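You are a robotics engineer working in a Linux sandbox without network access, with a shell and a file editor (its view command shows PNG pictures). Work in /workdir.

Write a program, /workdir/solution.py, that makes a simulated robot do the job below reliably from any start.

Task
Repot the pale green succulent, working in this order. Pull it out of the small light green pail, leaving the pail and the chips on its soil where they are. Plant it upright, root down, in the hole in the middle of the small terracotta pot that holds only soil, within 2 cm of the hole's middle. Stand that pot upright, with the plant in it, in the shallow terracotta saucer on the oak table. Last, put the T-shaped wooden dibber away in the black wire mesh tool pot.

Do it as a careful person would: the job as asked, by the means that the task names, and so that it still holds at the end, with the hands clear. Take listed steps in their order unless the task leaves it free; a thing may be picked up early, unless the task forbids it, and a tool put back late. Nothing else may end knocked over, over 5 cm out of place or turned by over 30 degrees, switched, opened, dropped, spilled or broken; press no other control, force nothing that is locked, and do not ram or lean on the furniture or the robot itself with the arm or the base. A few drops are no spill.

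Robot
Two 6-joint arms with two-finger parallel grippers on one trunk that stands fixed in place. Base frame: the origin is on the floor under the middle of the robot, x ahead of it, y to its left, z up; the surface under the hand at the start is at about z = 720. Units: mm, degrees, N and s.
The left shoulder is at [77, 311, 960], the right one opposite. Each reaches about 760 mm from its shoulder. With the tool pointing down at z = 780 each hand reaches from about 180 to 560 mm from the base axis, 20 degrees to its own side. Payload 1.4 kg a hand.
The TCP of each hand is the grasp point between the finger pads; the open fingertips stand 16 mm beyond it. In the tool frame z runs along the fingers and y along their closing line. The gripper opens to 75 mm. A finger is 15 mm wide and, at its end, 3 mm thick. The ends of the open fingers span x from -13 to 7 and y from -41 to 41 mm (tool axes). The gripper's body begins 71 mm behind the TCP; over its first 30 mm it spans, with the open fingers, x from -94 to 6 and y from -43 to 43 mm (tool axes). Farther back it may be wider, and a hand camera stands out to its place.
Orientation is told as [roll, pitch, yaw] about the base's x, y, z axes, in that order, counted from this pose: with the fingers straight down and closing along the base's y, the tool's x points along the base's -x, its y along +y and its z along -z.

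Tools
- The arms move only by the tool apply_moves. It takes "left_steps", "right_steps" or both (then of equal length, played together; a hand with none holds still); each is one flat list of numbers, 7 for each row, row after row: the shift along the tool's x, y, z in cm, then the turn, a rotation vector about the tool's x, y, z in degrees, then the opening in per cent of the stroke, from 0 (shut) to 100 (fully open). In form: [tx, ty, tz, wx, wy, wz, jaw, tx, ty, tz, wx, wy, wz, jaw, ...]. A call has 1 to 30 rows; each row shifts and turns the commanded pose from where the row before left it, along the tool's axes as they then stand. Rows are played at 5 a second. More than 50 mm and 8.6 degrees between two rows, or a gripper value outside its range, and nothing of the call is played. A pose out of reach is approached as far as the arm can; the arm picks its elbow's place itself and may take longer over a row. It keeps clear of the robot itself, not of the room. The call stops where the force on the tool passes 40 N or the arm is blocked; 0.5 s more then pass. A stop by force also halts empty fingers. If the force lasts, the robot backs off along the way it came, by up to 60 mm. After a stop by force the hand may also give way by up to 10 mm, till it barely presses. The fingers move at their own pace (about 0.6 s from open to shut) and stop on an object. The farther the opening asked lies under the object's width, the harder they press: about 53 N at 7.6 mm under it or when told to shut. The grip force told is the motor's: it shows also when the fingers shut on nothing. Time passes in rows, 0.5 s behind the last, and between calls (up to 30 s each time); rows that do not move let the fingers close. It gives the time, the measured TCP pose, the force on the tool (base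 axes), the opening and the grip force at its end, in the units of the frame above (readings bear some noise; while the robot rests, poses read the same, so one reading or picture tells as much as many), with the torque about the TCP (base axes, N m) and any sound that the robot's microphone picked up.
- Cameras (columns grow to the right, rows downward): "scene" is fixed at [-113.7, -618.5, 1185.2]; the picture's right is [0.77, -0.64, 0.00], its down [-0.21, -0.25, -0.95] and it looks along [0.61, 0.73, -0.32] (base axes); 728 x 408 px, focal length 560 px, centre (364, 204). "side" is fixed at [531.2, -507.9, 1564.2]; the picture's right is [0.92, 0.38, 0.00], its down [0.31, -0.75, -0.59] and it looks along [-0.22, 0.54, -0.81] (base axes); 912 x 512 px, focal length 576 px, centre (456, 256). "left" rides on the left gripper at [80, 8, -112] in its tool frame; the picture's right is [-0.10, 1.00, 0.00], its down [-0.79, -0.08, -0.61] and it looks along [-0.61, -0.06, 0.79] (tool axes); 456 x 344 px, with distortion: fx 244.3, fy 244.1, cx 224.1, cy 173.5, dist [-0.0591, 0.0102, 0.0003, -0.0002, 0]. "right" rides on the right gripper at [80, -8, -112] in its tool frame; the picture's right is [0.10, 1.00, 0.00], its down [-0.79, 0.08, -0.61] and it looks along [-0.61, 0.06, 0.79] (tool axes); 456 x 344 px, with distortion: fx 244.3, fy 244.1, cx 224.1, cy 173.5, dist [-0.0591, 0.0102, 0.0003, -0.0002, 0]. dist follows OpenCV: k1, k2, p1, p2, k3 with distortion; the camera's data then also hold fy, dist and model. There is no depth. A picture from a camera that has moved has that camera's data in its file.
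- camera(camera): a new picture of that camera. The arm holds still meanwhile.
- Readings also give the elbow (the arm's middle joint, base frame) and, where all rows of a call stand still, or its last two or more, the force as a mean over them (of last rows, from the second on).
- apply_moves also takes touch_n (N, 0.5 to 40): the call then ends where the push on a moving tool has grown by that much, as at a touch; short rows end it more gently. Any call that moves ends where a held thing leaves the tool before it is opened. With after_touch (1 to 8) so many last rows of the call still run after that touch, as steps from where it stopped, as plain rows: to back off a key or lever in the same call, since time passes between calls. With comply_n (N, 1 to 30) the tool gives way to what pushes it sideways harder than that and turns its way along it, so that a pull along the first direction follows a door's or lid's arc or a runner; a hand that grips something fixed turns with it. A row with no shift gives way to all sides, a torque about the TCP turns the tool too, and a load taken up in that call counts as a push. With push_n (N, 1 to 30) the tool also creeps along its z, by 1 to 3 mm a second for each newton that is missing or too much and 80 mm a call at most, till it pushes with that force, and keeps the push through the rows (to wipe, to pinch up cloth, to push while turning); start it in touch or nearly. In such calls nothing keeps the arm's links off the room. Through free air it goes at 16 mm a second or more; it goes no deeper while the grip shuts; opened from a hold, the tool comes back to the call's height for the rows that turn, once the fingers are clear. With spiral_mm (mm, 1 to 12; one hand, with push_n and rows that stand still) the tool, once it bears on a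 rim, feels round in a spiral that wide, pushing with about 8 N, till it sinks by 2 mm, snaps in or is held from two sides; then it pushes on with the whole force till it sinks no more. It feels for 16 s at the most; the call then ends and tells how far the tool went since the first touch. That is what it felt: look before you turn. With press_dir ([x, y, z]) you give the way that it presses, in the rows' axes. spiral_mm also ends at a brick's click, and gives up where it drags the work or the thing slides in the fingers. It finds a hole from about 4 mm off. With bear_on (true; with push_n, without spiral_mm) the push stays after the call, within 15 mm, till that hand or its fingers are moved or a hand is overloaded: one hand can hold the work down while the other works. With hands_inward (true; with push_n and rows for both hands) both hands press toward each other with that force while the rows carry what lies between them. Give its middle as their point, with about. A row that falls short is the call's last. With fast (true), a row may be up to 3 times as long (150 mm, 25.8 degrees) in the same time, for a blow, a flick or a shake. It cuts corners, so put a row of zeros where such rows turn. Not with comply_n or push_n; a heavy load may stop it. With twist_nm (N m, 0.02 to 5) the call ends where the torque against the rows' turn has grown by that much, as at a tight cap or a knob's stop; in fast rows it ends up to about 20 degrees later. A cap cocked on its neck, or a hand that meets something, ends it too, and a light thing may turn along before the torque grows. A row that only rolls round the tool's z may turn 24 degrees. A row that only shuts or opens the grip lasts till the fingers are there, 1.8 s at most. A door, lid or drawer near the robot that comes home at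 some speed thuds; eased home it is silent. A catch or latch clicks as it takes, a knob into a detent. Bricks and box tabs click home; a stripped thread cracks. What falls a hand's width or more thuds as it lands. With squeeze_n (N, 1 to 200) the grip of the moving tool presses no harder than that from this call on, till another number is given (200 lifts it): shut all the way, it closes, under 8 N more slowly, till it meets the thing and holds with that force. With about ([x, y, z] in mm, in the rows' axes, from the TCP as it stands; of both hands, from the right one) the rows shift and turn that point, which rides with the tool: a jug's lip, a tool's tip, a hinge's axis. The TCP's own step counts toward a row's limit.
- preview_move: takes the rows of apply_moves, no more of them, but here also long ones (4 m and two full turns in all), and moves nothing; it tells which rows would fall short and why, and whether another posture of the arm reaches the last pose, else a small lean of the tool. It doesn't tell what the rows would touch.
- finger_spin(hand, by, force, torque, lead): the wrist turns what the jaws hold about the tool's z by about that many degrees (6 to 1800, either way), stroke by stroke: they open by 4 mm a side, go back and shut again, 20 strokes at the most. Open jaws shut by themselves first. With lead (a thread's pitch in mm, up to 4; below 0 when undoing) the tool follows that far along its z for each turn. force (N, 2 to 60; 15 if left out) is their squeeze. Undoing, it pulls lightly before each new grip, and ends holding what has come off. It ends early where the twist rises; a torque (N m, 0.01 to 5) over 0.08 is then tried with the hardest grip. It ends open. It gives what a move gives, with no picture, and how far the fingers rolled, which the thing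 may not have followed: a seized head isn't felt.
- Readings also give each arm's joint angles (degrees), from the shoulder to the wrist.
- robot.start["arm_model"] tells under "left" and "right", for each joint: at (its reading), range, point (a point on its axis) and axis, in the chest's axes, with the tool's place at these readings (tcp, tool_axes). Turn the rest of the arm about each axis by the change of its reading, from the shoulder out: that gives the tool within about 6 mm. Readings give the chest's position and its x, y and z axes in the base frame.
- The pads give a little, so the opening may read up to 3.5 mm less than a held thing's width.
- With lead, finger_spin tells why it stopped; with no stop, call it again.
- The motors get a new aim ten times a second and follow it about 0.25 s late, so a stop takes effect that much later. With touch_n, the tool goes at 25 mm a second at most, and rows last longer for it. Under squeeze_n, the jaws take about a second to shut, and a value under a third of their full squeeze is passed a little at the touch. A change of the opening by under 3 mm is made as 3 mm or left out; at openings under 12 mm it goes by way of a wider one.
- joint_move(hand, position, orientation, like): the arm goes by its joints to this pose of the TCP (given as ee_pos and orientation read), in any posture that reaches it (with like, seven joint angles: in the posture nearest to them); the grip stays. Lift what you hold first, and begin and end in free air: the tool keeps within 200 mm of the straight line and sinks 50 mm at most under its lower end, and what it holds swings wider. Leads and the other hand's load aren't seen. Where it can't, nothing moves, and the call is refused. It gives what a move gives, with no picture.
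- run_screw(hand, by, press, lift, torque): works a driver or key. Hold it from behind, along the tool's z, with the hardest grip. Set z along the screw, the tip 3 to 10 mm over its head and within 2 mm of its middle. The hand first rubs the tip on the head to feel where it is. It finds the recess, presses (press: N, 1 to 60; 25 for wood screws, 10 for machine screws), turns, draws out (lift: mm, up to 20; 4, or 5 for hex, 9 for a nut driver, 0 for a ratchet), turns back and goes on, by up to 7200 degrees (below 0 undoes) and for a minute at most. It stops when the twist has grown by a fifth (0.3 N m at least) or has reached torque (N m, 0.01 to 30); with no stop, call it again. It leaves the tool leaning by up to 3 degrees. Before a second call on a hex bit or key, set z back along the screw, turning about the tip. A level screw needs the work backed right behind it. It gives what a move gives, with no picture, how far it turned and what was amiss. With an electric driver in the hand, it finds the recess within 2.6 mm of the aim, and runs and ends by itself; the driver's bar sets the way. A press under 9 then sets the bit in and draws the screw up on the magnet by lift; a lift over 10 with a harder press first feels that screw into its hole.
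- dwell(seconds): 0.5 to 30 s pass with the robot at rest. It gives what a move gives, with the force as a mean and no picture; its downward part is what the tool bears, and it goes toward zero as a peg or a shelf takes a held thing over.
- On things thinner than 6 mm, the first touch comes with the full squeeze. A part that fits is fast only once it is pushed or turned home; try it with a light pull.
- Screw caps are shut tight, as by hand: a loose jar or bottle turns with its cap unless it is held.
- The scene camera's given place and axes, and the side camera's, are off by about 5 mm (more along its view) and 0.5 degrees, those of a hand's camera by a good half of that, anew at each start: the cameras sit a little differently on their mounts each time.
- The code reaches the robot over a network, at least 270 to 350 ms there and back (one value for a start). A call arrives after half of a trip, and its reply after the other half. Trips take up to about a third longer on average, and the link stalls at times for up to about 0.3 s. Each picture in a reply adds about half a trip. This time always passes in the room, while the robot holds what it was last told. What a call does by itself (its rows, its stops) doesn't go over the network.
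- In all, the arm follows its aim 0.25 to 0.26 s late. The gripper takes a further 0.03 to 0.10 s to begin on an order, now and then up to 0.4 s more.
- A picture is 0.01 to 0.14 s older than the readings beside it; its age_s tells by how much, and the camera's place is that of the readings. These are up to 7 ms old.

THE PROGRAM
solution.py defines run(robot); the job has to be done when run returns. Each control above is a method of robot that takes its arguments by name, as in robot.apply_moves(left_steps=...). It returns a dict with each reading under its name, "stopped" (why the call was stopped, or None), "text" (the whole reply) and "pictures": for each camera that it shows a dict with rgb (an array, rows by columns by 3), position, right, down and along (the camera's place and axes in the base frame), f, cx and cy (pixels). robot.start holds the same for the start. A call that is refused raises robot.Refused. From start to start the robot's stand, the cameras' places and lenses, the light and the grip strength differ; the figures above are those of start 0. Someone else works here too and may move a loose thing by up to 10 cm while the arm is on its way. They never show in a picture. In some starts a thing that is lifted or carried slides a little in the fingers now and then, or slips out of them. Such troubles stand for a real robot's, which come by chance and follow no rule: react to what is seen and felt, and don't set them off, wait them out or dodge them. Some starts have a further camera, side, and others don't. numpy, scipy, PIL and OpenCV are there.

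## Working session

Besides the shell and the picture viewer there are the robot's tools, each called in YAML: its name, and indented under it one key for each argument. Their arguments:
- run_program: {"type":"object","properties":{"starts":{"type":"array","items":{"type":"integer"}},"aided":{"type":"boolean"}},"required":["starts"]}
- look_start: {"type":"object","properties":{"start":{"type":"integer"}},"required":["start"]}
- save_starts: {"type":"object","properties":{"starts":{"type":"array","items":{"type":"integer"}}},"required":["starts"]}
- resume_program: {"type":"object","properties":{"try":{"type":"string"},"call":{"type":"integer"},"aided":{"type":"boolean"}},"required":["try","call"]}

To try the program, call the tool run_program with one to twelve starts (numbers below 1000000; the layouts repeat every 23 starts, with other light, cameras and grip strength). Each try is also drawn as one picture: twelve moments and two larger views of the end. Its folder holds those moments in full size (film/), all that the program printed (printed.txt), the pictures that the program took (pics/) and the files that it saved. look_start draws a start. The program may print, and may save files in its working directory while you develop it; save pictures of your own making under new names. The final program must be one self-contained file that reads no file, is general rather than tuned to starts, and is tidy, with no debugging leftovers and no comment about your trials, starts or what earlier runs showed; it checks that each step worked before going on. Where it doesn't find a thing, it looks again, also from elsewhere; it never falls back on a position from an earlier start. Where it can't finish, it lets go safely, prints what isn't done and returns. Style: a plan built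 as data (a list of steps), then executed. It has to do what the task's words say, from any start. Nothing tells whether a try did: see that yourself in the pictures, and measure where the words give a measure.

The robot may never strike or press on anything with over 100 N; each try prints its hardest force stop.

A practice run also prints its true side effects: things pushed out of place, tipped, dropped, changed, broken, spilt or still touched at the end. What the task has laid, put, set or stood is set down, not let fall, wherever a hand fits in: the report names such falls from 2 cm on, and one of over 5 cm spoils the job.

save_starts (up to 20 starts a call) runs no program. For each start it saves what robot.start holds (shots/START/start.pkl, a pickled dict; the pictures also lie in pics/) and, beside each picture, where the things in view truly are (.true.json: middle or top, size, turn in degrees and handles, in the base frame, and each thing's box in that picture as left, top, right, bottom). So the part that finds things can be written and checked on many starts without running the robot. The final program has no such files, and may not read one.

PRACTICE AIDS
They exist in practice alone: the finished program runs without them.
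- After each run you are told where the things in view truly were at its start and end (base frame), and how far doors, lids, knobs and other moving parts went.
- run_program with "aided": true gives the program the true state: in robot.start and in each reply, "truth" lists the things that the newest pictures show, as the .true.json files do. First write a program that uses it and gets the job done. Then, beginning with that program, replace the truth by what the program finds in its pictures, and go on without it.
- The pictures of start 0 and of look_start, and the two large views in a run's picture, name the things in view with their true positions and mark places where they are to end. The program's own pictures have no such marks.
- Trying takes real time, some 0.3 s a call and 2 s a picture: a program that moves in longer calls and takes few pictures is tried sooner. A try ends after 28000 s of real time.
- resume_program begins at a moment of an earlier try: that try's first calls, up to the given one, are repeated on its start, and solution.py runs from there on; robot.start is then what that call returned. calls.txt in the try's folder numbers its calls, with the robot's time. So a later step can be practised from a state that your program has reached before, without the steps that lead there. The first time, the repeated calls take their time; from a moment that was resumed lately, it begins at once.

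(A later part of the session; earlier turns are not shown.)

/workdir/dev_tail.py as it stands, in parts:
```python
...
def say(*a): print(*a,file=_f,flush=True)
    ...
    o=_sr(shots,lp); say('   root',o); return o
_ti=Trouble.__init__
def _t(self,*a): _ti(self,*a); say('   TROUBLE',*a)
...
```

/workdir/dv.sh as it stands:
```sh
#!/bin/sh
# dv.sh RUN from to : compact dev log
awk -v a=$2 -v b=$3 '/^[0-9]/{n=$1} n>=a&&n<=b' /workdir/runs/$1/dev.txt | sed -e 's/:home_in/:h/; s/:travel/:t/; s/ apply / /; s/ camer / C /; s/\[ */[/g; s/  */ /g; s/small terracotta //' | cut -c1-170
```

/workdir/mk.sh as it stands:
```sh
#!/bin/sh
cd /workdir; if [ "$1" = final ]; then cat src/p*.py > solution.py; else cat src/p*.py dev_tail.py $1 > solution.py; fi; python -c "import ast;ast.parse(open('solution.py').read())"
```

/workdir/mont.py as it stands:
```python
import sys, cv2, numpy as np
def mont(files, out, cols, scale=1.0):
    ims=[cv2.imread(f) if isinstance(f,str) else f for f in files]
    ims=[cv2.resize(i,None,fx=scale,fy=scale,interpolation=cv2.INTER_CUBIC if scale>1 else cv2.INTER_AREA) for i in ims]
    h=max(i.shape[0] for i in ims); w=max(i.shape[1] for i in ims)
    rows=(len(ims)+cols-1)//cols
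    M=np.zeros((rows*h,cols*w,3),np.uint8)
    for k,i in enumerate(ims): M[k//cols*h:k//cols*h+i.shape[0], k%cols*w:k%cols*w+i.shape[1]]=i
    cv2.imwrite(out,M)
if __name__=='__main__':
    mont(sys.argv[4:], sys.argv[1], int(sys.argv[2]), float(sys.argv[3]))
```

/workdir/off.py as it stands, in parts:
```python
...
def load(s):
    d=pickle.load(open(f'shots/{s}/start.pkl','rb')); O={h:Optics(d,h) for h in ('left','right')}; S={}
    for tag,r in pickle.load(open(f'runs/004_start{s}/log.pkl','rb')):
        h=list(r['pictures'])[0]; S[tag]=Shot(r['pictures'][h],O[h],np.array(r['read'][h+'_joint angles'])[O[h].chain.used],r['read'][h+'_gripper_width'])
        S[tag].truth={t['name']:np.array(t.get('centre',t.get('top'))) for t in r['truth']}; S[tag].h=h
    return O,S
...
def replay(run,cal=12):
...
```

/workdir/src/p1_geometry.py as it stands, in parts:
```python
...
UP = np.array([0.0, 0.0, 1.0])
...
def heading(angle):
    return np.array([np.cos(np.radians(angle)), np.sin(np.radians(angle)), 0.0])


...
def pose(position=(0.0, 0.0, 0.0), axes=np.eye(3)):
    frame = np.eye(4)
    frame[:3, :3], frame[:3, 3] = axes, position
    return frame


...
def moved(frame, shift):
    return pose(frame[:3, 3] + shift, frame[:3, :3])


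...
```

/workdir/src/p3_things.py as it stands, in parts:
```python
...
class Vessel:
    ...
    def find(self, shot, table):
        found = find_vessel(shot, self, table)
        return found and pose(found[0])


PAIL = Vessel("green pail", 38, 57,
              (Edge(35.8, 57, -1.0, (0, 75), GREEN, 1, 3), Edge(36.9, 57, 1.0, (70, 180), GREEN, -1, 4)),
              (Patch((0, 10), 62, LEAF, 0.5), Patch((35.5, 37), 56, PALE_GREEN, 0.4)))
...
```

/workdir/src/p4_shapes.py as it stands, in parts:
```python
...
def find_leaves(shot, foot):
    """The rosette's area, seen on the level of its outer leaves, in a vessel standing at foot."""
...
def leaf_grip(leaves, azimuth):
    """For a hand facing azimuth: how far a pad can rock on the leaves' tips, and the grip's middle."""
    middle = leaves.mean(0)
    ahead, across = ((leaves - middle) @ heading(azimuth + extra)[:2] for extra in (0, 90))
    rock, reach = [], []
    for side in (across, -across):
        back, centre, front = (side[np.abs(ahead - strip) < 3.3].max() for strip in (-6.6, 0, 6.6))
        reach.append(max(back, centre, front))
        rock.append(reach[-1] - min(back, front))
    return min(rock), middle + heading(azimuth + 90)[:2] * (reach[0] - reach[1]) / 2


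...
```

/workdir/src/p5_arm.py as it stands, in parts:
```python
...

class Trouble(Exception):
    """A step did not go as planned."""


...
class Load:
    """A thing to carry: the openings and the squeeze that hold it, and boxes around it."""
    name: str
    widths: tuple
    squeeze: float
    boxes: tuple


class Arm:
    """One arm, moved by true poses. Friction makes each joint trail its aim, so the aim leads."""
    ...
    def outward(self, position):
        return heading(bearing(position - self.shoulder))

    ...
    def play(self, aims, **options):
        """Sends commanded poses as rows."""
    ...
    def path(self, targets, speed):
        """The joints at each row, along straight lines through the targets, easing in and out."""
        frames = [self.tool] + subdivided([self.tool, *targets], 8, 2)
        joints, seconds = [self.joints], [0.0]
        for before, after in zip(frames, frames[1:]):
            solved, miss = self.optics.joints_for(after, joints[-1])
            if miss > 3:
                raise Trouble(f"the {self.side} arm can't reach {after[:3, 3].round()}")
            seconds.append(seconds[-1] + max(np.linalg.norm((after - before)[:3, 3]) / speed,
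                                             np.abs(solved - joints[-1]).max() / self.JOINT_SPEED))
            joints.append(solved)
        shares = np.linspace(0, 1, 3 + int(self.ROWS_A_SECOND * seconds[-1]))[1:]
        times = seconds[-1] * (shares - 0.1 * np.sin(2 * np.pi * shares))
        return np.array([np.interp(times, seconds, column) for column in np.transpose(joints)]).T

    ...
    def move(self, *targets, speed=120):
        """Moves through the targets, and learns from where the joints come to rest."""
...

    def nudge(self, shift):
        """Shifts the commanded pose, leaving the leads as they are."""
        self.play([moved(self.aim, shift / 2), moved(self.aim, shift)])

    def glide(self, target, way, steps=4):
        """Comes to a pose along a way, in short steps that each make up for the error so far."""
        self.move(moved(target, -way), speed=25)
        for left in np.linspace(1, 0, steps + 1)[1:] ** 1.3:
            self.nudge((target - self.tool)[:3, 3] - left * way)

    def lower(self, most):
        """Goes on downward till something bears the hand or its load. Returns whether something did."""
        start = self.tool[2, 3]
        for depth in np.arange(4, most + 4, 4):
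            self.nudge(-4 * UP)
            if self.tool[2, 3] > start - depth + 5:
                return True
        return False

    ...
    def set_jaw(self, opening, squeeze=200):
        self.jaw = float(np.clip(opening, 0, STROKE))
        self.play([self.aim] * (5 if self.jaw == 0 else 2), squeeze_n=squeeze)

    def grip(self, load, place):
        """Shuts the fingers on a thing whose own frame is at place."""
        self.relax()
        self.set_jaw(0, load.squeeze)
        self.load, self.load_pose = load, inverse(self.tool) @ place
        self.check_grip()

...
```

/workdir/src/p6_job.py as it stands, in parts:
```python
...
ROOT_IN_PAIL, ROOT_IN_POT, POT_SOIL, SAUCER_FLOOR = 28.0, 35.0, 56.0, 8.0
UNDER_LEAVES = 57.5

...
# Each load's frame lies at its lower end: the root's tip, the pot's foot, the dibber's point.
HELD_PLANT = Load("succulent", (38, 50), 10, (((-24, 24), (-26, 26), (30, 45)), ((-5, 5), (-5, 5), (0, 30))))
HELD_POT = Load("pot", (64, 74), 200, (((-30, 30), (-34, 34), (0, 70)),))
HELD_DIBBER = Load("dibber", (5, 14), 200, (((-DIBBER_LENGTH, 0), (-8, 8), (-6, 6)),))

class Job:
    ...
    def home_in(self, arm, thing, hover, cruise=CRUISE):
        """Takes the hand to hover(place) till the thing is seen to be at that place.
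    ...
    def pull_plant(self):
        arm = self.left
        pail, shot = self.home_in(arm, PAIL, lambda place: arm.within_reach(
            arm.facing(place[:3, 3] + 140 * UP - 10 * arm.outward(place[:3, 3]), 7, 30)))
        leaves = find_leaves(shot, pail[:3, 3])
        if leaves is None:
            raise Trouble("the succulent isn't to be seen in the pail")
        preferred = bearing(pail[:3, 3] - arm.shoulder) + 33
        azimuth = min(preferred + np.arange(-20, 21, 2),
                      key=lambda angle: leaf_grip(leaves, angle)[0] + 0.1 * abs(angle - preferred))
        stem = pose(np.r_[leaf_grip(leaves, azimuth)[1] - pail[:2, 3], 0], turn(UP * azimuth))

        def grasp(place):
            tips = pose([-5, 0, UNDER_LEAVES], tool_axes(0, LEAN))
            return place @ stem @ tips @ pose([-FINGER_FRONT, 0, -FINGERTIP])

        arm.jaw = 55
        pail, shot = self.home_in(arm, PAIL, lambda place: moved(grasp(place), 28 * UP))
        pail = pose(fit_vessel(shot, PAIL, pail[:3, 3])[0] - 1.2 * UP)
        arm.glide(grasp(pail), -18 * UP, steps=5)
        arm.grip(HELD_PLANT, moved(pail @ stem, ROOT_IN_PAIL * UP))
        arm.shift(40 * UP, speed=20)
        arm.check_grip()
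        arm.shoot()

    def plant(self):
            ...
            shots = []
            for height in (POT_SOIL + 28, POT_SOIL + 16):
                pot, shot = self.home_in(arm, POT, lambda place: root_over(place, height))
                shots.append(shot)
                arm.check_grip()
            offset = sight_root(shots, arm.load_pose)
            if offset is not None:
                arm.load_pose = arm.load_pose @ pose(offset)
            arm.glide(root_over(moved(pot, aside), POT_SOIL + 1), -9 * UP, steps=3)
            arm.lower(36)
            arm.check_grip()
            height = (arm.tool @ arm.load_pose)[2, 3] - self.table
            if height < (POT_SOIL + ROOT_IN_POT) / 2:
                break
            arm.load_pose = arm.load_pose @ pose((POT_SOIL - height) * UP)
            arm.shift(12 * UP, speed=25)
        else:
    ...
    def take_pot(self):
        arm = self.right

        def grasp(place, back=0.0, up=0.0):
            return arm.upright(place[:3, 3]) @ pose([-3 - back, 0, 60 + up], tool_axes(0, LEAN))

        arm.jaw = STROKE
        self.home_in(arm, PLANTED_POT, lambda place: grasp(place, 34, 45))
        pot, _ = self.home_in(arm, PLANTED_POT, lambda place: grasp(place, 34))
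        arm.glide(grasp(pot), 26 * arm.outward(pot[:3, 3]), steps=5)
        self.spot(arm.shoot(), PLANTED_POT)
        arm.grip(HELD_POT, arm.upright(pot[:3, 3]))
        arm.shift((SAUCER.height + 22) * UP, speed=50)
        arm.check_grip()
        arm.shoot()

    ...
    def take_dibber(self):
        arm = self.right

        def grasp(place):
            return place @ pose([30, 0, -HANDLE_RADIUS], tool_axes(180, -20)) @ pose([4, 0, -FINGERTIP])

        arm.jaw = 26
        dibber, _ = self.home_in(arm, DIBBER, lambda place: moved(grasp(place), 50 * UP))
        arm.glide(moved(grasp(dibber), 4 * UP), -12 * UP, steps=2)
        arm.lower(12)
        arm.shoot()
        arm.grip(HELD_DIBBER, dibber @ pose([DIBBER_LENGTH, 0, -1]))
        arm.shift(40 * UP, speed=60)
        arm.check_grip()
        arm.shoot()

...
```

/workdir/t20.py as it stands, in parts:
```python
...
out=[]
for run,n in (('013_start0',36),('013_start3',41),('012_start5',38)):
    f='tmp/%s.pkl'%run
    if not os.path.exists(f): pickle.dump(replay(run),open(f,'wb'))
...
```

run_program:
  starts: [0,1,2,3]
  aided: true

```text
start 0: the program ran to its end; ended at 276 s after 145 calls; force stops 0; side effects: none; picture: runs/018_start0/film.png
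truly, at the start (base frame, mm): green pail middle [550.0, 200.0, 752.0], turned -90.0 degrees; pale green succulent middle [547.0, 200.0, 773.0], turned -90.0 degrees; planting hole in the small terracotta pot top [400.0, 0.0, 749.0], turned -90.0 degrees; small terracotta pot middle [400.0, 0.0, 753.0], turned -90.0 degrees; plant saucer middle [340.0, -160.0, 734.0], turned -90.0 degrees; wooden dibber middle [480.0, -127.0, 726.0], turned -90.0 degrees; wire mesh tool pot middle [570.0, -200.0, 769.0], turned -90.0 degrees; white planted pot middle [527.0, 108.0, 784.0], turned -90.0 degrees; round terracotta planter middle [623.0, 17.0, 795.0], turned -90.0 degrees
truly, at the end (base frame, mm): green pail middle [542.0, 206.0, 752.0], turned -81.0 degrees; pale green succulent middle [539.0, 206.0, 773.0], turned -53.0 degrees; planting hole in the small terracotta pot top [400.0, 0.0, 749.0], turned -90.0 degrees; small terracotta pot middle [400.0, 0.0, 753.0], turned -90.0 degrees; plant saucer middle [340.0, -160.0, 734.0], turned -90.0 degrees; wooden dibber middle [480.0, -127.0, 726.0], turned -90.0 degrees; wire mesh tool pot middle [570.0, -200.0, 769.0], turned -90.0 degrees; bark chip middle [516.0, 198.0, 771.0], turned -78.0 degrees; bark chip middle [519.0, 217.0, 769.0], turned -76.0 degrees; bark chip middle [536.0, 228.0, 771.0], turned -49.0 degrees; withered leaf middle [533.0, 176.0, 771.0], turned 167.0 degrees; bark chip middle [542.0, 236.0, 771.0], turned -159.0 degrees; coir tuft middle [555.0, 232.0, 771.0], turned -172.0 degrees; bark chip middle [559.0, 181.0, 771.0], turned -113.0 degrees; bark chip middle [569.0, 199.0, 771.0], turned -115.0 degrees; red-edged succulent middle [636.0, 203.0, 809.0], turned -90.0 degrees

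start 1: the program ran to its end; ended at 287 s after 150 calls; force stops 0; side effects: none; picture: runs/018_start1/film.png
truly, at the start (base frame, mm): green pail middle [500.0, 150.0, 752.0], turned -90.0 degrees; pale green succulent middle [497.0, 149.0, 773.0], turned -90.0 degrees; planting hole in the small terracotta pot top [350.0, -50.0, 749.0], turned -90.0 degrees; small terracotta pot middle [350.0, -50.0, 753.0], turned -90.0 degrees; plant saucer middle [290.0, -210.0, 734.0], turned -90.0 degrees; wooden dibber middle [430.0, -177.0, 726.0], turned -90.0 degrees; wire mesh tool pot middle [520.0, -250.0, 769.0], turned -90.0 degrees; white planted pot middle [477.0, 58.0, 784.0], turned -90.0 degrees; round terracotta planter middle [573.0, -33.0, 795.0], turned -90.0 degrees; dry leaf middle [589.0, -160.0, 722.0], turned -54.0 degrees; coir tuft middle [515.0, 174.0, 771.0], turned 173.0 degrees; leaf brush middle [445.0, -410.0, 725.0], turned -87.0 degrees; pebble middle [551.0, 180.0, 801.0], turned -119.0 degrees; pebble middle [584.0, 199.0, 800.0], turned -168.0 degrees
truly, at the end (base frame, mm): green pail middle [500.0, 148.0, 752.0], turned -83.0 degrees; pale green succulent middle [496.0, 150.0, 773.0], turned -35.0 degrees; planting hole in the small terracotta pot top [350.0, -50.0, 749.0], turned -90.0 degrees; small terracotta pot middle [350.0, -50.0, 753.0], turned -90.0 degrees; plant saucer middle [290.0, -210.0, 734.0], turned -90.0 degrees; wooden dibber middle [430.0, -177.0, 726.0], turned -90.0 degrees; wire mesh tool pot middle [520.0, -250.0, 769.0], turned -90.0 degrees; bark chip middle [474.0, 145.0, 771.0], turned -78.0 degrees; bark chip middle [477.0, 164.0, 769.0], turned -104.0 degrees; withered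 leaf middle [483.0, 123.0, 771.0], turned 130.0 degrees; bark chip middle [502.0, 176.0, 771.0], turned -156.0 degrees; coir tuft middle [512.0, 170.0, 771.0], turned 158.0 degrees; bark chip middle [516.0, 124.0, 771.0], turned -119.0 degrees; pebble middle [551.0, 180.0, 801.0], turned -119.0 degrees; red-edged succulent middle [586.0, 153.0, 809.0], turned -90.0 degrees; white planted pot middle [477.0, 57.0, 784.0], turned -89.0 degrees

start 2: the program ran to its end; ended at 262 s after 141 calls; force stops 0; side effects: none; picture: runs/018_start2/film.png
truly, at the start (base frame, mm): green pail middle [500.0, 200.0, 752.0], turned -90.0 degrees; pale green succulent middle [497.0, 199.0, 773.0], turned -90.0 degrees; planting hole in the small terracotta pot top [350.0, 0.0, 749.0], turned -90.0 degrees; small terracotta pot middle [350.0, 0.0, 753.0], turned -90.0 degrees; plant saucer middle [290.0, -160.0, 734.0], turned -90.0 degrees; wooden dibber middle [430.0, -127.0, 726.0], turned -90.0 degrees; wire mesh tool pot middle [520.0, -200.0, 769.0], turned -90.0 degrees; white planted pot middle [477.0, 108.0, 784.0], turned -90.0 degrees; round terracotta planter middle [574.0, 17.0, 795.0], turned -90.0 degrees; coir tuft middle [515.0, 224.0, 771.0], turned 173.0 degrees; lime succulent middle [639.0, 617.0, 893.0], turned -90.0 degrees; dry leaf middle [589.0, -110.0, 722.0], turned -54.0 degrees; leaf brush middle [445.0, -360.0, 725.0], turned -87.0 degrees; black glazed pot middle [640.0, 620.0, 866.0], turned -90.0 degrees; pebble middle [584.0, 249.0, 800.0], turned -168.0 degrees
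truly, at the end (base frame, mm): green pail middle [496.0, 201.0, 752.0], turned -90.0 degrees; pale green succulent middle [492.0, 202.0, 774.0], turned -63.0 degrees; planting hole in the small terracotta pot top [350.0, 0.0, 749.0], turned -90.0 degrees; small terracotta pot middle [350.0, 0.0, 753.0], turned -90.0 degrees; plant saucer middle [290.0, -160.0, 734.0], turned -90.0 degrees; wooden dibber middle [430.0, -127.0, 726.0], turned -90.0 degrees; wire mesh tool pot middle [520.0, -200.0, 769.0], turned -90.0 degrees; bark chip middle [469.0, 202.0, 771.0], turned -97.0 degrees; bark chip middle [475.0, 221.0, 769.0], turned -94.0 degrees; bark chip middle [490.0, 228.0, 771.0], turned -62.0 degrees; withered leaf middle [479.0, 174.0, 771.0], turned 154.0 degrees; bark chip middle [498.0, 230.0, 771.0], turned -124.0 degrees; coir tuft middle [511.0, 225.0, 771.0], turned 173.0 degrees; bark chip middle [508.0, 173.0, 771.0], turned -130.0 degrees; pale wood chip middle [519.0, 223.0, 772.0], turned 138.0 degrees; bark chip middle [522.0, 188.0, 771.0], turned -121.0 degrees

start 3: the program ran to its end; ended at 275 s after 144 calls; force stops 0; side effects: none; picture: runs/018_start3/film.png
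truly, at the start (base frame, mm): green pail middle [550.0, 200.0, 752.0], turned -90.0 degrees; pale green succulent middle [547.0, 200.0, 773.0], turned -90.0 degrees; planting hole in the small terracotta pot top [400.0, 0.0, 749.0], turned -90.0 degrees; small terracotta pot middle [400.0, 0.0, 753.0], turned -90.0 degrees; plant saucer middle [340.0, -160.0, 734.0], turned -90.0 degrees; wooden dibber middle [480.0, -127.0, 726.0], turned -90.0 degrees; wire mesh tool pot middle [570.0, -200.0, 769.0], turned -90.0 degrees; white planted pot middle [527.0, 108.0, 784.0], turned -90.0 degrees
truly, at the end (base frame, mm): green pail middle [554.0, 184.0, 752.0], turned -46.0 degrees; pale green succulent middle [551.0, 182.0, 773.0], turned -36.0 degrees; planting hole in the small terracotta pot top [400.0, 0.0, 749.0], turned -90.0 degrees; small terracotta pot middle [400.0, 0.0, 753.0], turned -90.0 degrees; plant saucer middle [340.0, -160.0, 734.0], turned -90.0 degrees; wooden dibber middle [480.0, -127.0, 726.0], turned -90.0 degrees; wire mesh tool pot middle [570.0, -200.0, 769.0], turned -90.0 degrees; bark chip middle [530.0, 180.0, 770.0], turned -28.0 degrees; bark chip middle [536.0, 164.0, 771.0], turned -39.0 degrees; bark chip middle [532.0, 200.0, 770.0], turned -23.0 degrees; bark chip middle [536.0, 205.0, 771.0], turned -93.0 degrees; coir tuft middle [550.0, 211.0, 771.0], turned -126.0 degrees; withered leaf middle [561.0, 154.0, 771.0], turned -164.0 degrees; pale wood chip middle [558.0, 214.0, 772.0], turned 174.0 degrees; red-edged succulent middle [636.0, 203.0, 809.0], turned -90.0 degrees; white planted pot middle [523.0, 101.0, 784.0], turned -82.0 degrees
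```

```bash
cd /workdir && for r in runs/018_*; do echo $r; grep -E "RES|TROUB" $r/dev.txt | sed 's/\[ */[/g; s/  */ /g; s/RES //' | cut -c1-230; done
```

```text
runs/018_start0
az 16(-2) want -12.6 59.1 pz 720.3 err [1.8 0.6 1. ] relax [-0.1 0.8 0. ] close [-0.2 0.1 0. ] AT [-11. 1.4 60.2] w 45.6 45.6 f13 p0 [0. -90.] dp [-3. 2. 14. 0. -1.] pail [0. 2.]
az 15(-1) want -4.5 56.4 pz 720.1 err [-0.6 -2.4 0.9] relax [0.6 0.2 0.5] close [0.4 -1. 0.5] AT [-4.6 -2.2 57.7] w 41.0 39.9 f7 p0 [0. -91.] dp [-1. 3. 12. 4. 15.] pail [1. 2.]
az 34(+0) want -5.5 59.1 pz 720.7 err [0.4 0.2 1.7] relax [0.4 -0.2 1.2] close [0.1 0. -0.2] AT [-4.7 0.1 62. ] w 36.9 36.9 f0 p0 [0. -76.] dp [-1. 0. 1. 0. -3.] pail [-1. 0.]
az 24(-6) want -4.5 58.1 pz 720.4 err [3.5 -2.5 3.6] relax [0.1 0.4 1.5] close [0.3 -1. 0.3] AT [-0.9 -2.1 63.2] w 40.3 40.3 f13 p0 [0. -79.] dp [-1. 3. 13. 1. 17.] pail [0. 0.]
az 9(+3) want -12.9 57.8 pz 720.0 err [0.3 -1.1 -0.3] relax [0.6 0.5 0.8] close [0. 0. 0.1] AT [-12. -0.6 58.2] w 42.2 42.2 f10 p0 [0. -62.] dp [0. -2. 14. 1. -4.] pail [0. -1.]
 TROUBLE the left arm was stopped in row 3 (left hand): the held thing left the tool; the commanded pose is now the measured one
fail 9.18823297861119 -12.887864638428976 57.772056366757475 [-12.6 -1.1 57.4] the left arm was stopped in row 3 (left hand): the held thing left the tool; the commanded pose is now the measured one
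az 5(-4) want -8.5 56.3 pz 720.7 err [1.3 0.1 -0.8] relax [1.2 0.4 1.8] close [0.5 0.5 0.1] AT [-6. 0.5 57.3] w 37.2 37.2 f0 p0 [0. -57.] dp [-2. 2. -1. 0. 8.] pail [-2. 2.]
az 16(+0) want -13.6 57.7 pz 719.4 err [-0.1 -0.1 0.6] relax [1.2 0. 1.3] close [0.3 0.2 0.7] AT [-12.5 -0.1 59.6] w 39.5 39.5 f0 p0 [0. -49.] dp [-1. 1. 0. 0. -4.] pail [-1. 1.]
az 4(-8) want -8.5 57.8 pz 720.7 err [2.3 -0.4 0.5] relax [1.2 0.8 1.2] close [0.1 -0. -0. ] AT [-5. 0.4 59.4] w 39.5 39.5 f0 p0 [0. -53.] dp [0. 0. 0. 0. 0.] pail [0. 0.]
az 6(-6) want -4.7 59.7 pz 721.0 err [0.1 -1.3 0.5] relax [0.4 0.9 0.5] close [-0.7 -0. 0. ] AT [-4.2 -0.4 60.7] w 39.5 39.5 f0 p0 [0. -53.] dp [0. 0. 0. 0. 0.] pail [0. 0.]
runs/018_start1
az 21(+3) want -12.4 58.4 pz 720.3 err [-0.4 0.5 6.3] relax [0.1 0.2 1. ] close [0.2 -0.7 0.2] AT [-12.7 0.7 65.7] w 37.0 37.0 f0 p0 [0. -90.] dp [1. -2. 0. 0. 6.] pail [2. -2.]
az 30(+2) want -7.2 59.8 pz 721.2 err [-1.6 0.9 -1.5] relax [1.7 -3.2 3. ] close [-1.3 1.8 -1.7] AT [-7. -2.3 61.2] w 45.8 45.8 f11 p0 [0. -83.] dp [0. 0. 12. 0. 2.] pail [0. 0.]
az 26(-3) want -13.2 56.8 pz 720.3 err [-0.3 -1. -0.7] relax [0.3 0.7 0.6] close [0.3 -1. -0.2] AT [-13.1 -0.2 56.7] w 46.1 46.1 f7 p0 [0. -81.] dp [0. 0. 13. 0. 2.] pail [0. 0.]
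az 34(-0) want -13.7 57.8 pz 721.6 err [-0.6 -1.4 0.7] relax [-0.2 0.4 0.7] close [1.8 -2.4 1.7] AT [-14.5 -1. 59.2] w 37.1 37.1 f0 p0 [0. -78.] dp [0. 2. 0. 0. 36.] pail [0. 0.]
az 18(-6) want -8.5 58.1 pz 720.0 err [1.3 -1.2 1.6] relax [0.3 -0.1 0.7] close [-0.6 1.3 0.3] AT [-6.9 -1.4 60.3] w 37.1 37.1 f0 p0 [0. -41.] dp [0. 0. 0. 0. 5.] pail [0. 0.]
 TROUBLE the left arm was stopped in row 3 (left hand): the held thing left the tool; the commanded pose is now the measured one
fail 4.39698233658601 -14.66832663451324 57.0748381315456 [-12.8 -1. 56.2] the left arm was stopped in row 3 (left hand): the held thing left the tool; the commanded pose is now the measured one
az 3(-7) want -14.7 58.7 pz 720.1 err [1.5 -0.6 1.5] relax [0.2 0.8 0.1] close [-0.2 0.1 0. ] AT [-13. 0.2 60.4] w 37.4 37.4 f0 p0 [0. -33.] dp [0. -1. 0. 0. 2.] pail [0. -1.]
az 17(+5) want -9.3 57.2 pz 719.8 err [-0.1 0.7 1.2] relax [0.8 0.5 0.5] close [0.6 -0.2 0.6] AT [-8.6 1.2 58.9] w 37.4 37.4 f0 p0 [0. -31.] dp [-1. -1. 0. 0. -3.] pail [-2. 1.]
az 3(-5) want -14.7 56.4 pz 718.7 err [-0.6 1.2 0.1] relax [0.5 0.2 0.8] close [0.1 0.4 -0.1] AT [-14.7 1.5 57.3] w 38.6 38.6 f0 p0 [0. -35.] dp [0. 0. 0. 0. 0.] pail [0. 0.]
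runs/018_start2
az 11(-7) want -9.2 59.7 pz 719.8 err [1.5 -0.5 0.6] relax [0. 0.5 0.2] close [-0.1 -0.3 -0.1] AT [-7.7 -0. 60.5] w 44.5 44.5 f12 p0 [0. -90.] dp [-1. 2. 11. 1. -1.] pail [0. 1.]
az 17(+3) want -10.7 58.5 pz 720.9 err [0.4 0.2 -0.3] relax [0.3 0.4 0.4] close [-0. 0.5 -0.1] AT [-10. 0.6 58.6] w 46.1 46.1 f12 p0 [0. -91.] dp [-1. 0. 12. 1. 0.] pail [0. 0.]
az 17(+1) want -12.4 57.4 pz 720.9 err [-0.5 -0.5 0. ] relax [0. 0.4 0.4] close [0.3 -0.4 0.1] AT [-12.9 -0.1 57.9] w 45.4 45.4 f11 p0 [0. -91.] dp [0. 1. 11. 1. 5.] pail [0. 0.]
 TROUBLE the left arm was stopped in row 1 (left hand): the held thing left the tool; the commanded pose is now the measured one
fail 24.879950765152564 -4.639272374841308 59.28872673648426 [-4.2 -0.8 59.7] the left arm was stopped in row 1 (left hand): the held thing left the tool; the commanded pose is now the measured one
az 31(-3) want -14.8 58.6 pz 720.7 err [0.2 -0.6 1.4] relax [0. -0. 0.3] close [-0.1 0.4 -0.3] AT [-14.6 -0.6 60.3] w 45.8 45.8 f13 p0 [0. -77.] dp [0. 0. 13. 0. 2.] pail [0. 0.]
az 30(-4) want -5.0 59.8 pz 721.1 err [0.9 -1.1 2.8] relax [0.6 0.4 0.6] close [0.7 -2.3 0.8] AT [-3.5 -0.7 63.3] w 37.1 37.1 f1 p0 [0. -75.] dp [1. -1. 0. 0. 6.] pail [0. 0.]
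az 5(+3) want -4.6 56.3 pz 720.8 err [-1.1 1.1 -0.3] relax [0.2 0.6 0.2] close [-0. -0. -0.2] AT [-5.5 1.7 56.2] w 46.1 46.1 f12 p0 [0. -65.] dp [-2. 1. 12. 1. 2.] pail [-1. 0.]
az 3(-1) want -9.7 57.2 pz 721.5 err [-2. 0.2 -0.7] relax [-0.1 0.5 0.5] close [2.1 -0.7 0.9] AT [-11.7 0.7 57. ] w 42.6 42.6 f10 p0 [0. -63.] dp [-1. -1. 12. 1. -6.] pail [0. 0.]
 TROUBLE the left arm was stopped in row 5 (left hand): the held thing left the tool; the commanded pose is now the measured one
fail 3.182838768151387 -9.686845530628508 57.229011350692105 [-11.7 0.2 56.5] the left arm was stopped in row 5 (left hand): the held thing left the tool; the commanded pose is now the measured one
az -3(-3) want -4.1 59.8 pz 720.9 err [-0.1 -0.9 -0.2] relax [-0.1 0.4 0.4] close [0.7 -0.2 1.2] AT [-4.3 -0.5 60. ] w 39.4 39.4 f0 p0 [0. -68.] dp [0. -1. 0. 0. 5.] pail [0. 0.]
runs/018_start3
az 21(+3) want -8.7 56.1 pz 719.5 err [-1. -0.4 11.7] relax [0.2 0.8 0.5] close [-0.8 0.2 -1.6] AT [-9.4 0.4 68.4] w 37.1 37.1 f0 p0 [0. -90.] dp [2. -3. 0. 0. 6.] pail [2. -2.]
az 29(-0) want -9.5 59.3 pz 721.1 err [-1.2 1.9 6.3] relax [0.4 0.8 0.4] close [0.3 -0.3 -0.1] AT [-10.4 2.7 66.1] w 39.1 39.1 f0 p0 [0. -81.] dp [1. -1. 0. 0. 3.] pail [1. -1.]
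az 35(-3) want -10.9 59.2 pz 720.7 err [-1.7 4.3 6.5] relax [-0. 0.9 0.9] close [0.3 -0.1 0.1] AT [-12.7 5.2 66.6] w 37.1 37.1 f0 p0 [0. -73.] dp [0. 0. 0. 0. 0.] pail [0. 0.]
az 37(-3) want -14.0 55.9 pz 720.7 err [-1.2 2.4 8.6] relax [0.5 0.5 0.9] close [0.1 -0.6 0.4] AT [-14.6 2.9 65.4] w 37.4 37.4 f0 p0 [0. -71.] dp [0. -1. 0. 0. 3.] pail [1. -1.]
az -0(-3) want -11.5 57.5 pz 720.2 err [-2.5 1.1 1.3] relax [0.5 0.6 -1.1] close [-0.4 -0.5 -0.3] AT [-13.5 1.7 57.7] w 45.2 45.2 f14 p0 [0. -63.] dp [0. 3. 13. 0. -2.] pail [1. 3.]
az 5(+4) want -5.8 59.3 pz 719.6 err [-0.7 -0. -2.3] relax [0.2 0.2 0.2] close [-0.2 -0. 0. ] AT [-6.4 0.2 57.2] w 42.6 42.0 f14 p0 [0. -65.] dp [2. -1. 13. 4. 0.] pail [1. 0.]
 TROUBLE the left arm was stopped in row 7 (left hand): the held thing left the tool; the commanded pose is now the measured one
fail 4.892698220270502 -5.833314290302052 59.26127283938075 [-6.6 -0. 57. ] the left arm was stopped in row 7 (left hand): the held thing left the tool; the commanded pose is now the measured one
az 15(+1) want -9.1 57.6 pz 721.0 err [-0.1 1.1 2. ] relax [0.3 1.1 0.3] close [0.2 -0.3 0.3] AT [-8.9 2.1 59.9] w 39.7 39.7 f0 p0 [0. -49.] dp [0. 0. 0. 0. 1.] pail [1. 0.]
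az 11(-7) want -14.9 58.6 pz 720.3 err [-2.1 1.6 -1.5] relax [0.3 0.4 0.1] close [0. 0.1 0. ] AT [-16.8 1.9 57.2] w 37.1 37.1 f0 p0 [0. -44.] dp [0. 1. 0. 0. 9.] pail [0. 1.]
az 11(+1) want -5.7 56.0 pz 719.7 err [-1.3 2.8 3. ] relax [0. 0.5 0.5] close [-0. -0. -0.1] AT [-6.9 3.3 59.6] w 37.1 37.1 f0 p0 [0. -35.] dp [0. -1. 0. 0. 1.] pail [0. 0.]
```

```bash
cd /workdir
cat > t22.py <<'E'
from off import *
import os
for run in ('017_start0','017_start1','018_start2','018_start3','013_start3','012_start5'):
    f='tmp/%s.pkl'%run
    if not os.path.exists(f): pickle.dump(replay(run),open(f,'wb'))
    O,S,t=pickle.load(open(f,'rb')); x=S[29]; p=PAIL.find(x,t)[:3,3]; L=find_leaves(x,p)
    def rock(az,c):
        m=L.mean(0); a,b=((L-m)@heading(az+e)[:2] for e in (0,90)); r=[]
        for side in (b,-b):
            bk,ce,fr=(side[np.abs(a-c-s)<3.3].max() for s in (-6.6,0,6.6)); r.append(max(bk,ce,fr)-min(bk,fr))
        return min(r)
    for c in (0,-3): print(run,c,np.array([rock(a,c) for a in range(-4,40,3)]))
print(' '*13,np.arange(-4.,40,3))
E
python t22.py
```

```text
017_start0 0 [  5.3   3.3   3.4   3.1   2.6   2.0   1.3   0.5   0.3   1.3   2.2   3.0   3.8   3.1   1.5]
017_start0 -3 [  4.4   4.1   3.6   3.1   2.6   2.0   1.3   0.5   0.4   1.4   2.5   2.1   2.0   1.8   2.6]
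017_start1 0 [  5.3   3.9   3.5   3.9   3.4   2.8   2.0   0.9   0.1   0.9   1.8   3.0   4.3   2.6   0.4]
017_start1 -3 [  4.8   4.9   4.5   3.9   3.4   2.5   1.7   0.8   0.6   2.2   2.6   2.4   2.5   2.0   3.1]
018_start2 0 [  4.6   2.9   3.4   3.3   2.2   1.6   0.9   0.0   1.1   2.0   2.9   3.8   3.6   2.2   0.1]
018_start2 -3 [  4.5   4.1   3.6   2.9   2.2   1.6   0.7   0.2   1.2   2.3   3.0   3.2   3.0   2.1   1.7]
018_start3 0 [  4.2   2.9   3.8   3.3   2.5   1.6   0.9   0.2   1.1   2.0   2.9   3.8   4.2   2.8   1.0]
018_start3 -3 [  5.0   4.5   3.9   3.2   2.4   1.6   0.7   0.4   1.3   2.5   2.8   2.6   2.4   2.0   2.6]
013_start3 0 [  3.4   3.3   3.4   2.9   2.1   1.4   0.7   0.5   1.5   2.5   3.4   4.2   3.4   2.4   0.4]
013_start3 -3 [  4.5   4.1   3.5   2.8   2.1   1.3   0.4   0.7   1.7   2.6   3.3   3.5   2.5   2.1   1.7]
012_start5 0 [  2.9   2.9   3.0   3.1   2.6   1.8   0.9   0.1   0.9   1.7   2.5   3.8   4.4   3.6   1.2]
012_start5 -3 [  4.0   4.1   3.7   3.1   2.3   1.5   0.7   0.1   1.4   2.6   3.0   2.5   2.6   2.2   2.9]
              [ -4.0  -1.0   2.0   5.0   8.0  11.0  14.0  17.0  20.0  23.0  26.0  29.0  32.0  35.0  38.0]
```

```bash
cd /workdir && python - <<'E'
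import re
def sub(f,a,b):
    s=open(f).read(); assert s.count(a)==1,(f,a,s.count(a)); open(f,'w').write(s.replace(a,b))
sub('src/p4_shapes.py',"for strip in (-6.6, 0, 6.6))","for strip in (-9.6, -3.0, 3.6))")
s=open('src/p5_arm.py').read()
a=s.index('    def nudge(self'); b=s.index('    def lower(self')
s=s[:a]+'''    def nudge(self, shift):
        """Shifts the commanded pose gently, leaving the leads as they are."""
        self.play([moved(self.aim, share * shift) for share in eased(2 + int(np.linalg.norm(shift) / 2.5))])

    def glide(self, target, way, tolerance):
        """Comes to a pose along a way; the second half makes up for the error of the first."""
        for _ in range(4):
            self.move(moved(target, -way / 2), speed=15)
            self.nudge((target - self.tool)[:3, 3])
            if np.linalg.norm((target - self.tool)[:3, 3]) < tolerance:
                return
            self.move(moved(target, -way), speed=30)
        raise Trouble(f"the {self.side} hand doesn't get to its place")

'''+s[b:]
s=s.replace('''        shares = np.linspace(0, 1, 3 + int(self.ROWS_A_SECOND * seconds[-1]))[1:]
        times = seconds[-1] * (shares - 0.1 * np.sin(2 * np.pi * shares))
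''','''        times = seconds[-1] * eased(2 + int(self.ROWS_A_SECOND * seconds[-1]))
''')
s=s.replace('''class Trouble(Exception):''','''def eased(count):
    """Shares of a way, one for each row, that begin and end slowly."""
    shares = np.linspace(0, 1, count + 1)[1:]
    return shares - 0.1 * np.sin(2 * np.pi * shares)


class Trouble(Exception):''')
s=s.replace('''        self.play([self.aim] * (5 if self.jaw == 0 else 2), squeeze_n=squeeze)''','''        self.play([self.aim] * (2 if squeeze == 200 else 6), squeeze_n=squeeze)''')
s=s.replace('''        self.set_jaw(0, load.squeeze)''','''        self.set_jaw(load.shut, load.squeeze)''')
s=s.replace('''    widths: tuple
    squeeze: float''','''    widths: tuple
    shut: float
    squeeze: float''')
open('src/p5_arm.py','w').write(s)
f='src/p6_job.py'
sub(f,'(38, 50), 10,','(41, 50), 38, 10,')
sub(f,'(64, 74), 200,','(64, 74), 0, 60,')
sub(f,'(5, 14), 200,','(5, 14), 0, 60,')
sub(f,'UNDER_LEAVES = 57.5','UNDER_LEAVES = 58.0')
sub(f,'arm.shoulder) + 33','arm.shoulder) + 30')
sub(f,'''np.arange(-20, 21, 2),
                      key=lambda angle: leaf_grip(leaves, angle)[0] + 0.1 * abs(angle - preferred))''','''np.arange(-16, 15),
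                      key=lambda angle: leaf_grip(leaves, angle)[0] + 0.05 * abs(angle - preferred)) - 2''')
sub(f,'pose([-5, 0, UNDER_LEAVES]','pose([-10.5, -1, UNDER_LEAVES]')
sub(f,'''        arm.jaw = 55
        pail, shot = self.home_in(arm, PAIL, lambda place: moved(grasp(place), 28 * UP))''','''        arm.jaw, way = 58, 12 * heading(azimuth) - 26 * UP
        pail, shot = self.home_in(arm, PAIL, lambda place: moved(grasp(place), -way))''')
sub(f,'arm.glide(grasp(pail), -18 * UP, steps=5)','arm.glide(grasp(pail), way, 2.2)')
sub(f,'POT_SOIL + 1), -9 * UP, steps=3)','POT_SOIL + 2), -14 * UP, 1.6)')
sub(f,'26 * arm.outward(pot[:3, 3]), steps=5)','34 * arm.outward(pot[:3, 3]), 3.0)')
sub(f,'arm.glide(moved(grasp(dibber), 4 * UP), -12 * UP, steps=2)','arm.glide(moved(grasp(dibber), 5 * UP), -30 * UP, 3.0)')
s=open('dev_tail.py').read()
s=s.replace('_ti=Trouble','''_gl=Arm.glide
def _g(self,target,way,tol):
    say('   glide to',target[:3,3]); _gl(self,target,way,tol)
Arm.glide=_g
_ti=Trouble''')
open('dev_tail.py','w').write(s)
E
./mk.sh
```

```text
(no output)
```

run_program:
  starts: [0,1]
  aided: true

```text
start 0: the program ran to its end; ended at 95 s after 45 calls; force stops 0; side effects: pale echeveria on the floor; pale echeveria was dropped, not set down; picture: runs/019_start0/film.png
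truly, at the start (base frame, mm): green pail middle [550.0, 200.0, 752.0], turned -90.0 degrees; pale green succulent middle [547.0, 200.0, 773.0], turned -90.0 degrees; planting hole in the small terracotta pot top [400.0, 0.0, 749.0], turned -90.0 degrees; small terracotta pot middle [400.0, 0.0, 753.0], turned -90.0 degrees; plant saucer middle [340.0, -160.0, 734.0], turned -90.0 degrees; wooden dibber middle [480.0, -127.0, 726.0], turned -90.0 degrees; wire mesh tool pot middle [570.0, -200.0, 769.0], turned -90.0 degrees; white planted pot middle [527.0, 108.0, 784.0], turned -90.0 degrees; round terracotta planter middle [623.0, 17.0, 795.0], turned -90.0 degrees
truly, at the end (base frame, mm): green pail middle [551.0, 198.0, 752.0], turned -88.0 degrees; pale green succulent middle [570.0, 386.0, 12.0], turned 40.0 degrees; planting hole in the small terracotta pot top [400.0, 0.0, 749.0], turned -90.0 degrees; small terracotta pot middle [400.0, 0.0, 753.0], turned -90.0 degrees; plant saucer middle [340.0, -160.0, 734.0], turned -90.0 degrees; wooden dibber middle [480.0, -127.0, 726.0], turned -90.0 degrees; wire mesh tool pot middle [570.0, -200.0, 769.0], turned -90.0 degrees; white planted pot middle [527.0, 108.0, 784.0], turned -90.0 degrees; withered leaf middle [534.0, 172.0, 771.0], turned 156.0 degrees; round terracotta planter middle [623.0, 17.0, 795.0], turned -90.0 degrees; bark chip middle [524.0, 198.0, 771.0], turned -97.0 degrees; bark chip middle [564.0, 171.0, 771.0], turned -124.0 degrees; bark chip middle [565.0, 178.0, 771.0], turned -58.0 degrees; bark chip middle [530.0, 219.0, 771.0], turned -104.0 degrees; bark chip middle [577.0, 186.0, 771.0], turned -120.0 degrees; bark chip middle [545.0, 226.0, 771.0], turned -60.0 degrees
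Stopped: the left arm was stopped in row 16 (left hand): the held thing left the tool; the commanded pose is now the measured one. Not done: plant it in the small pot; take the pot; stand it in the saucer; take the dibber; put it into the mesh pot

start 1: the program ran to its end; ended at 254 s after 109 calls; force stops 0; side effects: none; picture: runs/019_start1/film.png
truly, at the start (base frame, mm): green pail middle [500.0, 150.0, 752.0], turned -90.0 degrees; pale green succulent middle [497.0, 149.0, 773.0], turned -90.0 degrees; planting hole in the small terracotta pot top [350.0, -50.0, 749.0], turned -90.0 degrees; small terracotta pot middle [350.0, -50.0, 753.0], turned -90.0 degrees; plant saucer middle [290.0, -210.0, 734.0], turned -90.0 degrees; wooden dibber middle [430.0, -177.0, 726.0], turned -90.0 degrees; wire mesh tool pot middle [520.0, -250.0, 769.0], turned -90.0 degrees; white planted pot middle [477.0, 58.0, 784.0], turned -90.0 degrees; round terracotta planter middle [573.0, -33.0, 795.0], turned -90.0 degrees; dry leaf middle [589.0, -160.0, 722.0], turned -54.0 degrees; coir tuft middle [515.0, 174.0, 771.0], turned 173.0 degrees; leaf brush middle [445.0, -410.0, 725.0], turned -87.0 degrees; pebble middle [551.0, 180.0, 801.0], turned -119.0 degrees; pebble middle [584.0, 199.0, 800.0], turned -168.0 degrees
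truly, at the end (base frame, mm): green pail middle [501.0, 148.0, 752.0], turned -88.0 degrees; pale green succulent middle [284.0, -214.0, 788.0], turned -172.0 degrees; planting hole in the small terracotta pot top [285.0, -211.0, 757.0], turned -107.0 degrees; small terracotta pot middle [285.0, -211.0, 761.0], turned -107.0 degrees; plant saucer middle [290.0, -210.0, 734.0], turned -90.0 degrees; wooden dibber middle [430.0, -177.0, 726.0], turned -90.0 degrees; wire mesh tool pot middle [520.0, -250.0, 769.0], turned -90.0 degrees; leaf brush middle [445.0, -410.0, 725.0], turned -87.0 degrees; bare-root green succulent middle [496.0, -449.0, 727.0], turned -85.0 degrees; dry leaf middle [589.0, -160.0, 722.0], turned -54.0 degrees; dry leaf middle [631.0, -281.0, 722.0], turned 56.0 degrees; round terracotta planter middle [573.0, -33.0, 795.0], turned -90.0 degrees; blue-grey succulent middle [701.0, -208.0, 781.0], turned -90.0 degrees; coir tuft middle [515.0, 173.0, 771.0], turned 175.0 degrees; bare-root red-tipped succulent middle [591.0, -468.0, 729.0], turned 59.0 degrees; pebble middle [551.0, 180.0, 801.0], turned -119.0 degrees
Stopped: the dibber can't be made out from close by. Not done: take the dibber; put it into the mesh pot
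```

```bash
cd /workdir && ./dv.sh 019_start0 30 140
```

```text
30 pull_plant:h:t:move l t62 [523.7 195. 818.9] w57.8 f[5 0 0]
31 pull_plant:h:shoot C l
 spot green pail [546.3 198.5 720. ]
 glide to [533. 194.7 796.4]
32 pull_plant:_g l t65 [525.7 194.1 805.4] w57.8 f[1 0 1]
33 pull_plant:_g l t67 [528.7 194.3 795.6] w57.8 f[-6 1 1]
34 pull_plant:_g l t69 [519.1 192.5 820.1] w57.8 f[5 -1 0]
35 pull_plant:_g l t72 [530.4 193.8 811.5] w57.8 f[-6 0 1]
36 pull_plant:_g l t74 [535. 194.4 797.9] w57.8 f[-6 0 2]
37 pull_plant:_g l t76 [519.6 192.6 820.8] w57.8 f[5 -2 -1]
38 pull_plant:_g l t78 [530.3 193.6 812.1] w57.8 f[-4 0 0]
39 pull_plant:_g l t81 [534.7 193.6 796.9] w57.8 f[0 0 0]
40 pull_plant:grip l t83 [536. 192.6 798.6] w57.8 f[-4 1 -1]
41 pull_plant:grip l t86 [535.9 192.9 798.6] w44.5 f[-2 0 0]
42 pull_plant:shift l t89 [535.7 193.3 838.4] w44.5 f[1 0 -1]
43 pull_plant:shoot C l pail(551,198,752,0,-88.0) plant(546,198,812,0,-88.0)
44 plant:h:t:move l t94 [390.5 -0.7 884.9] w39.5 f[0 0 0] STOP stopped in row 16 (left hand): the held thing left the tool; the commanded pose is now the measured one
45 plant:h:t:move joint l t95 [390.6 -0.4 884.9] w39.5 f[0 0 0]
 TROUBLE the left arm was stopped in row 16 (left hand): the held thing left the tool; the commanded pose is now the measured one
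```

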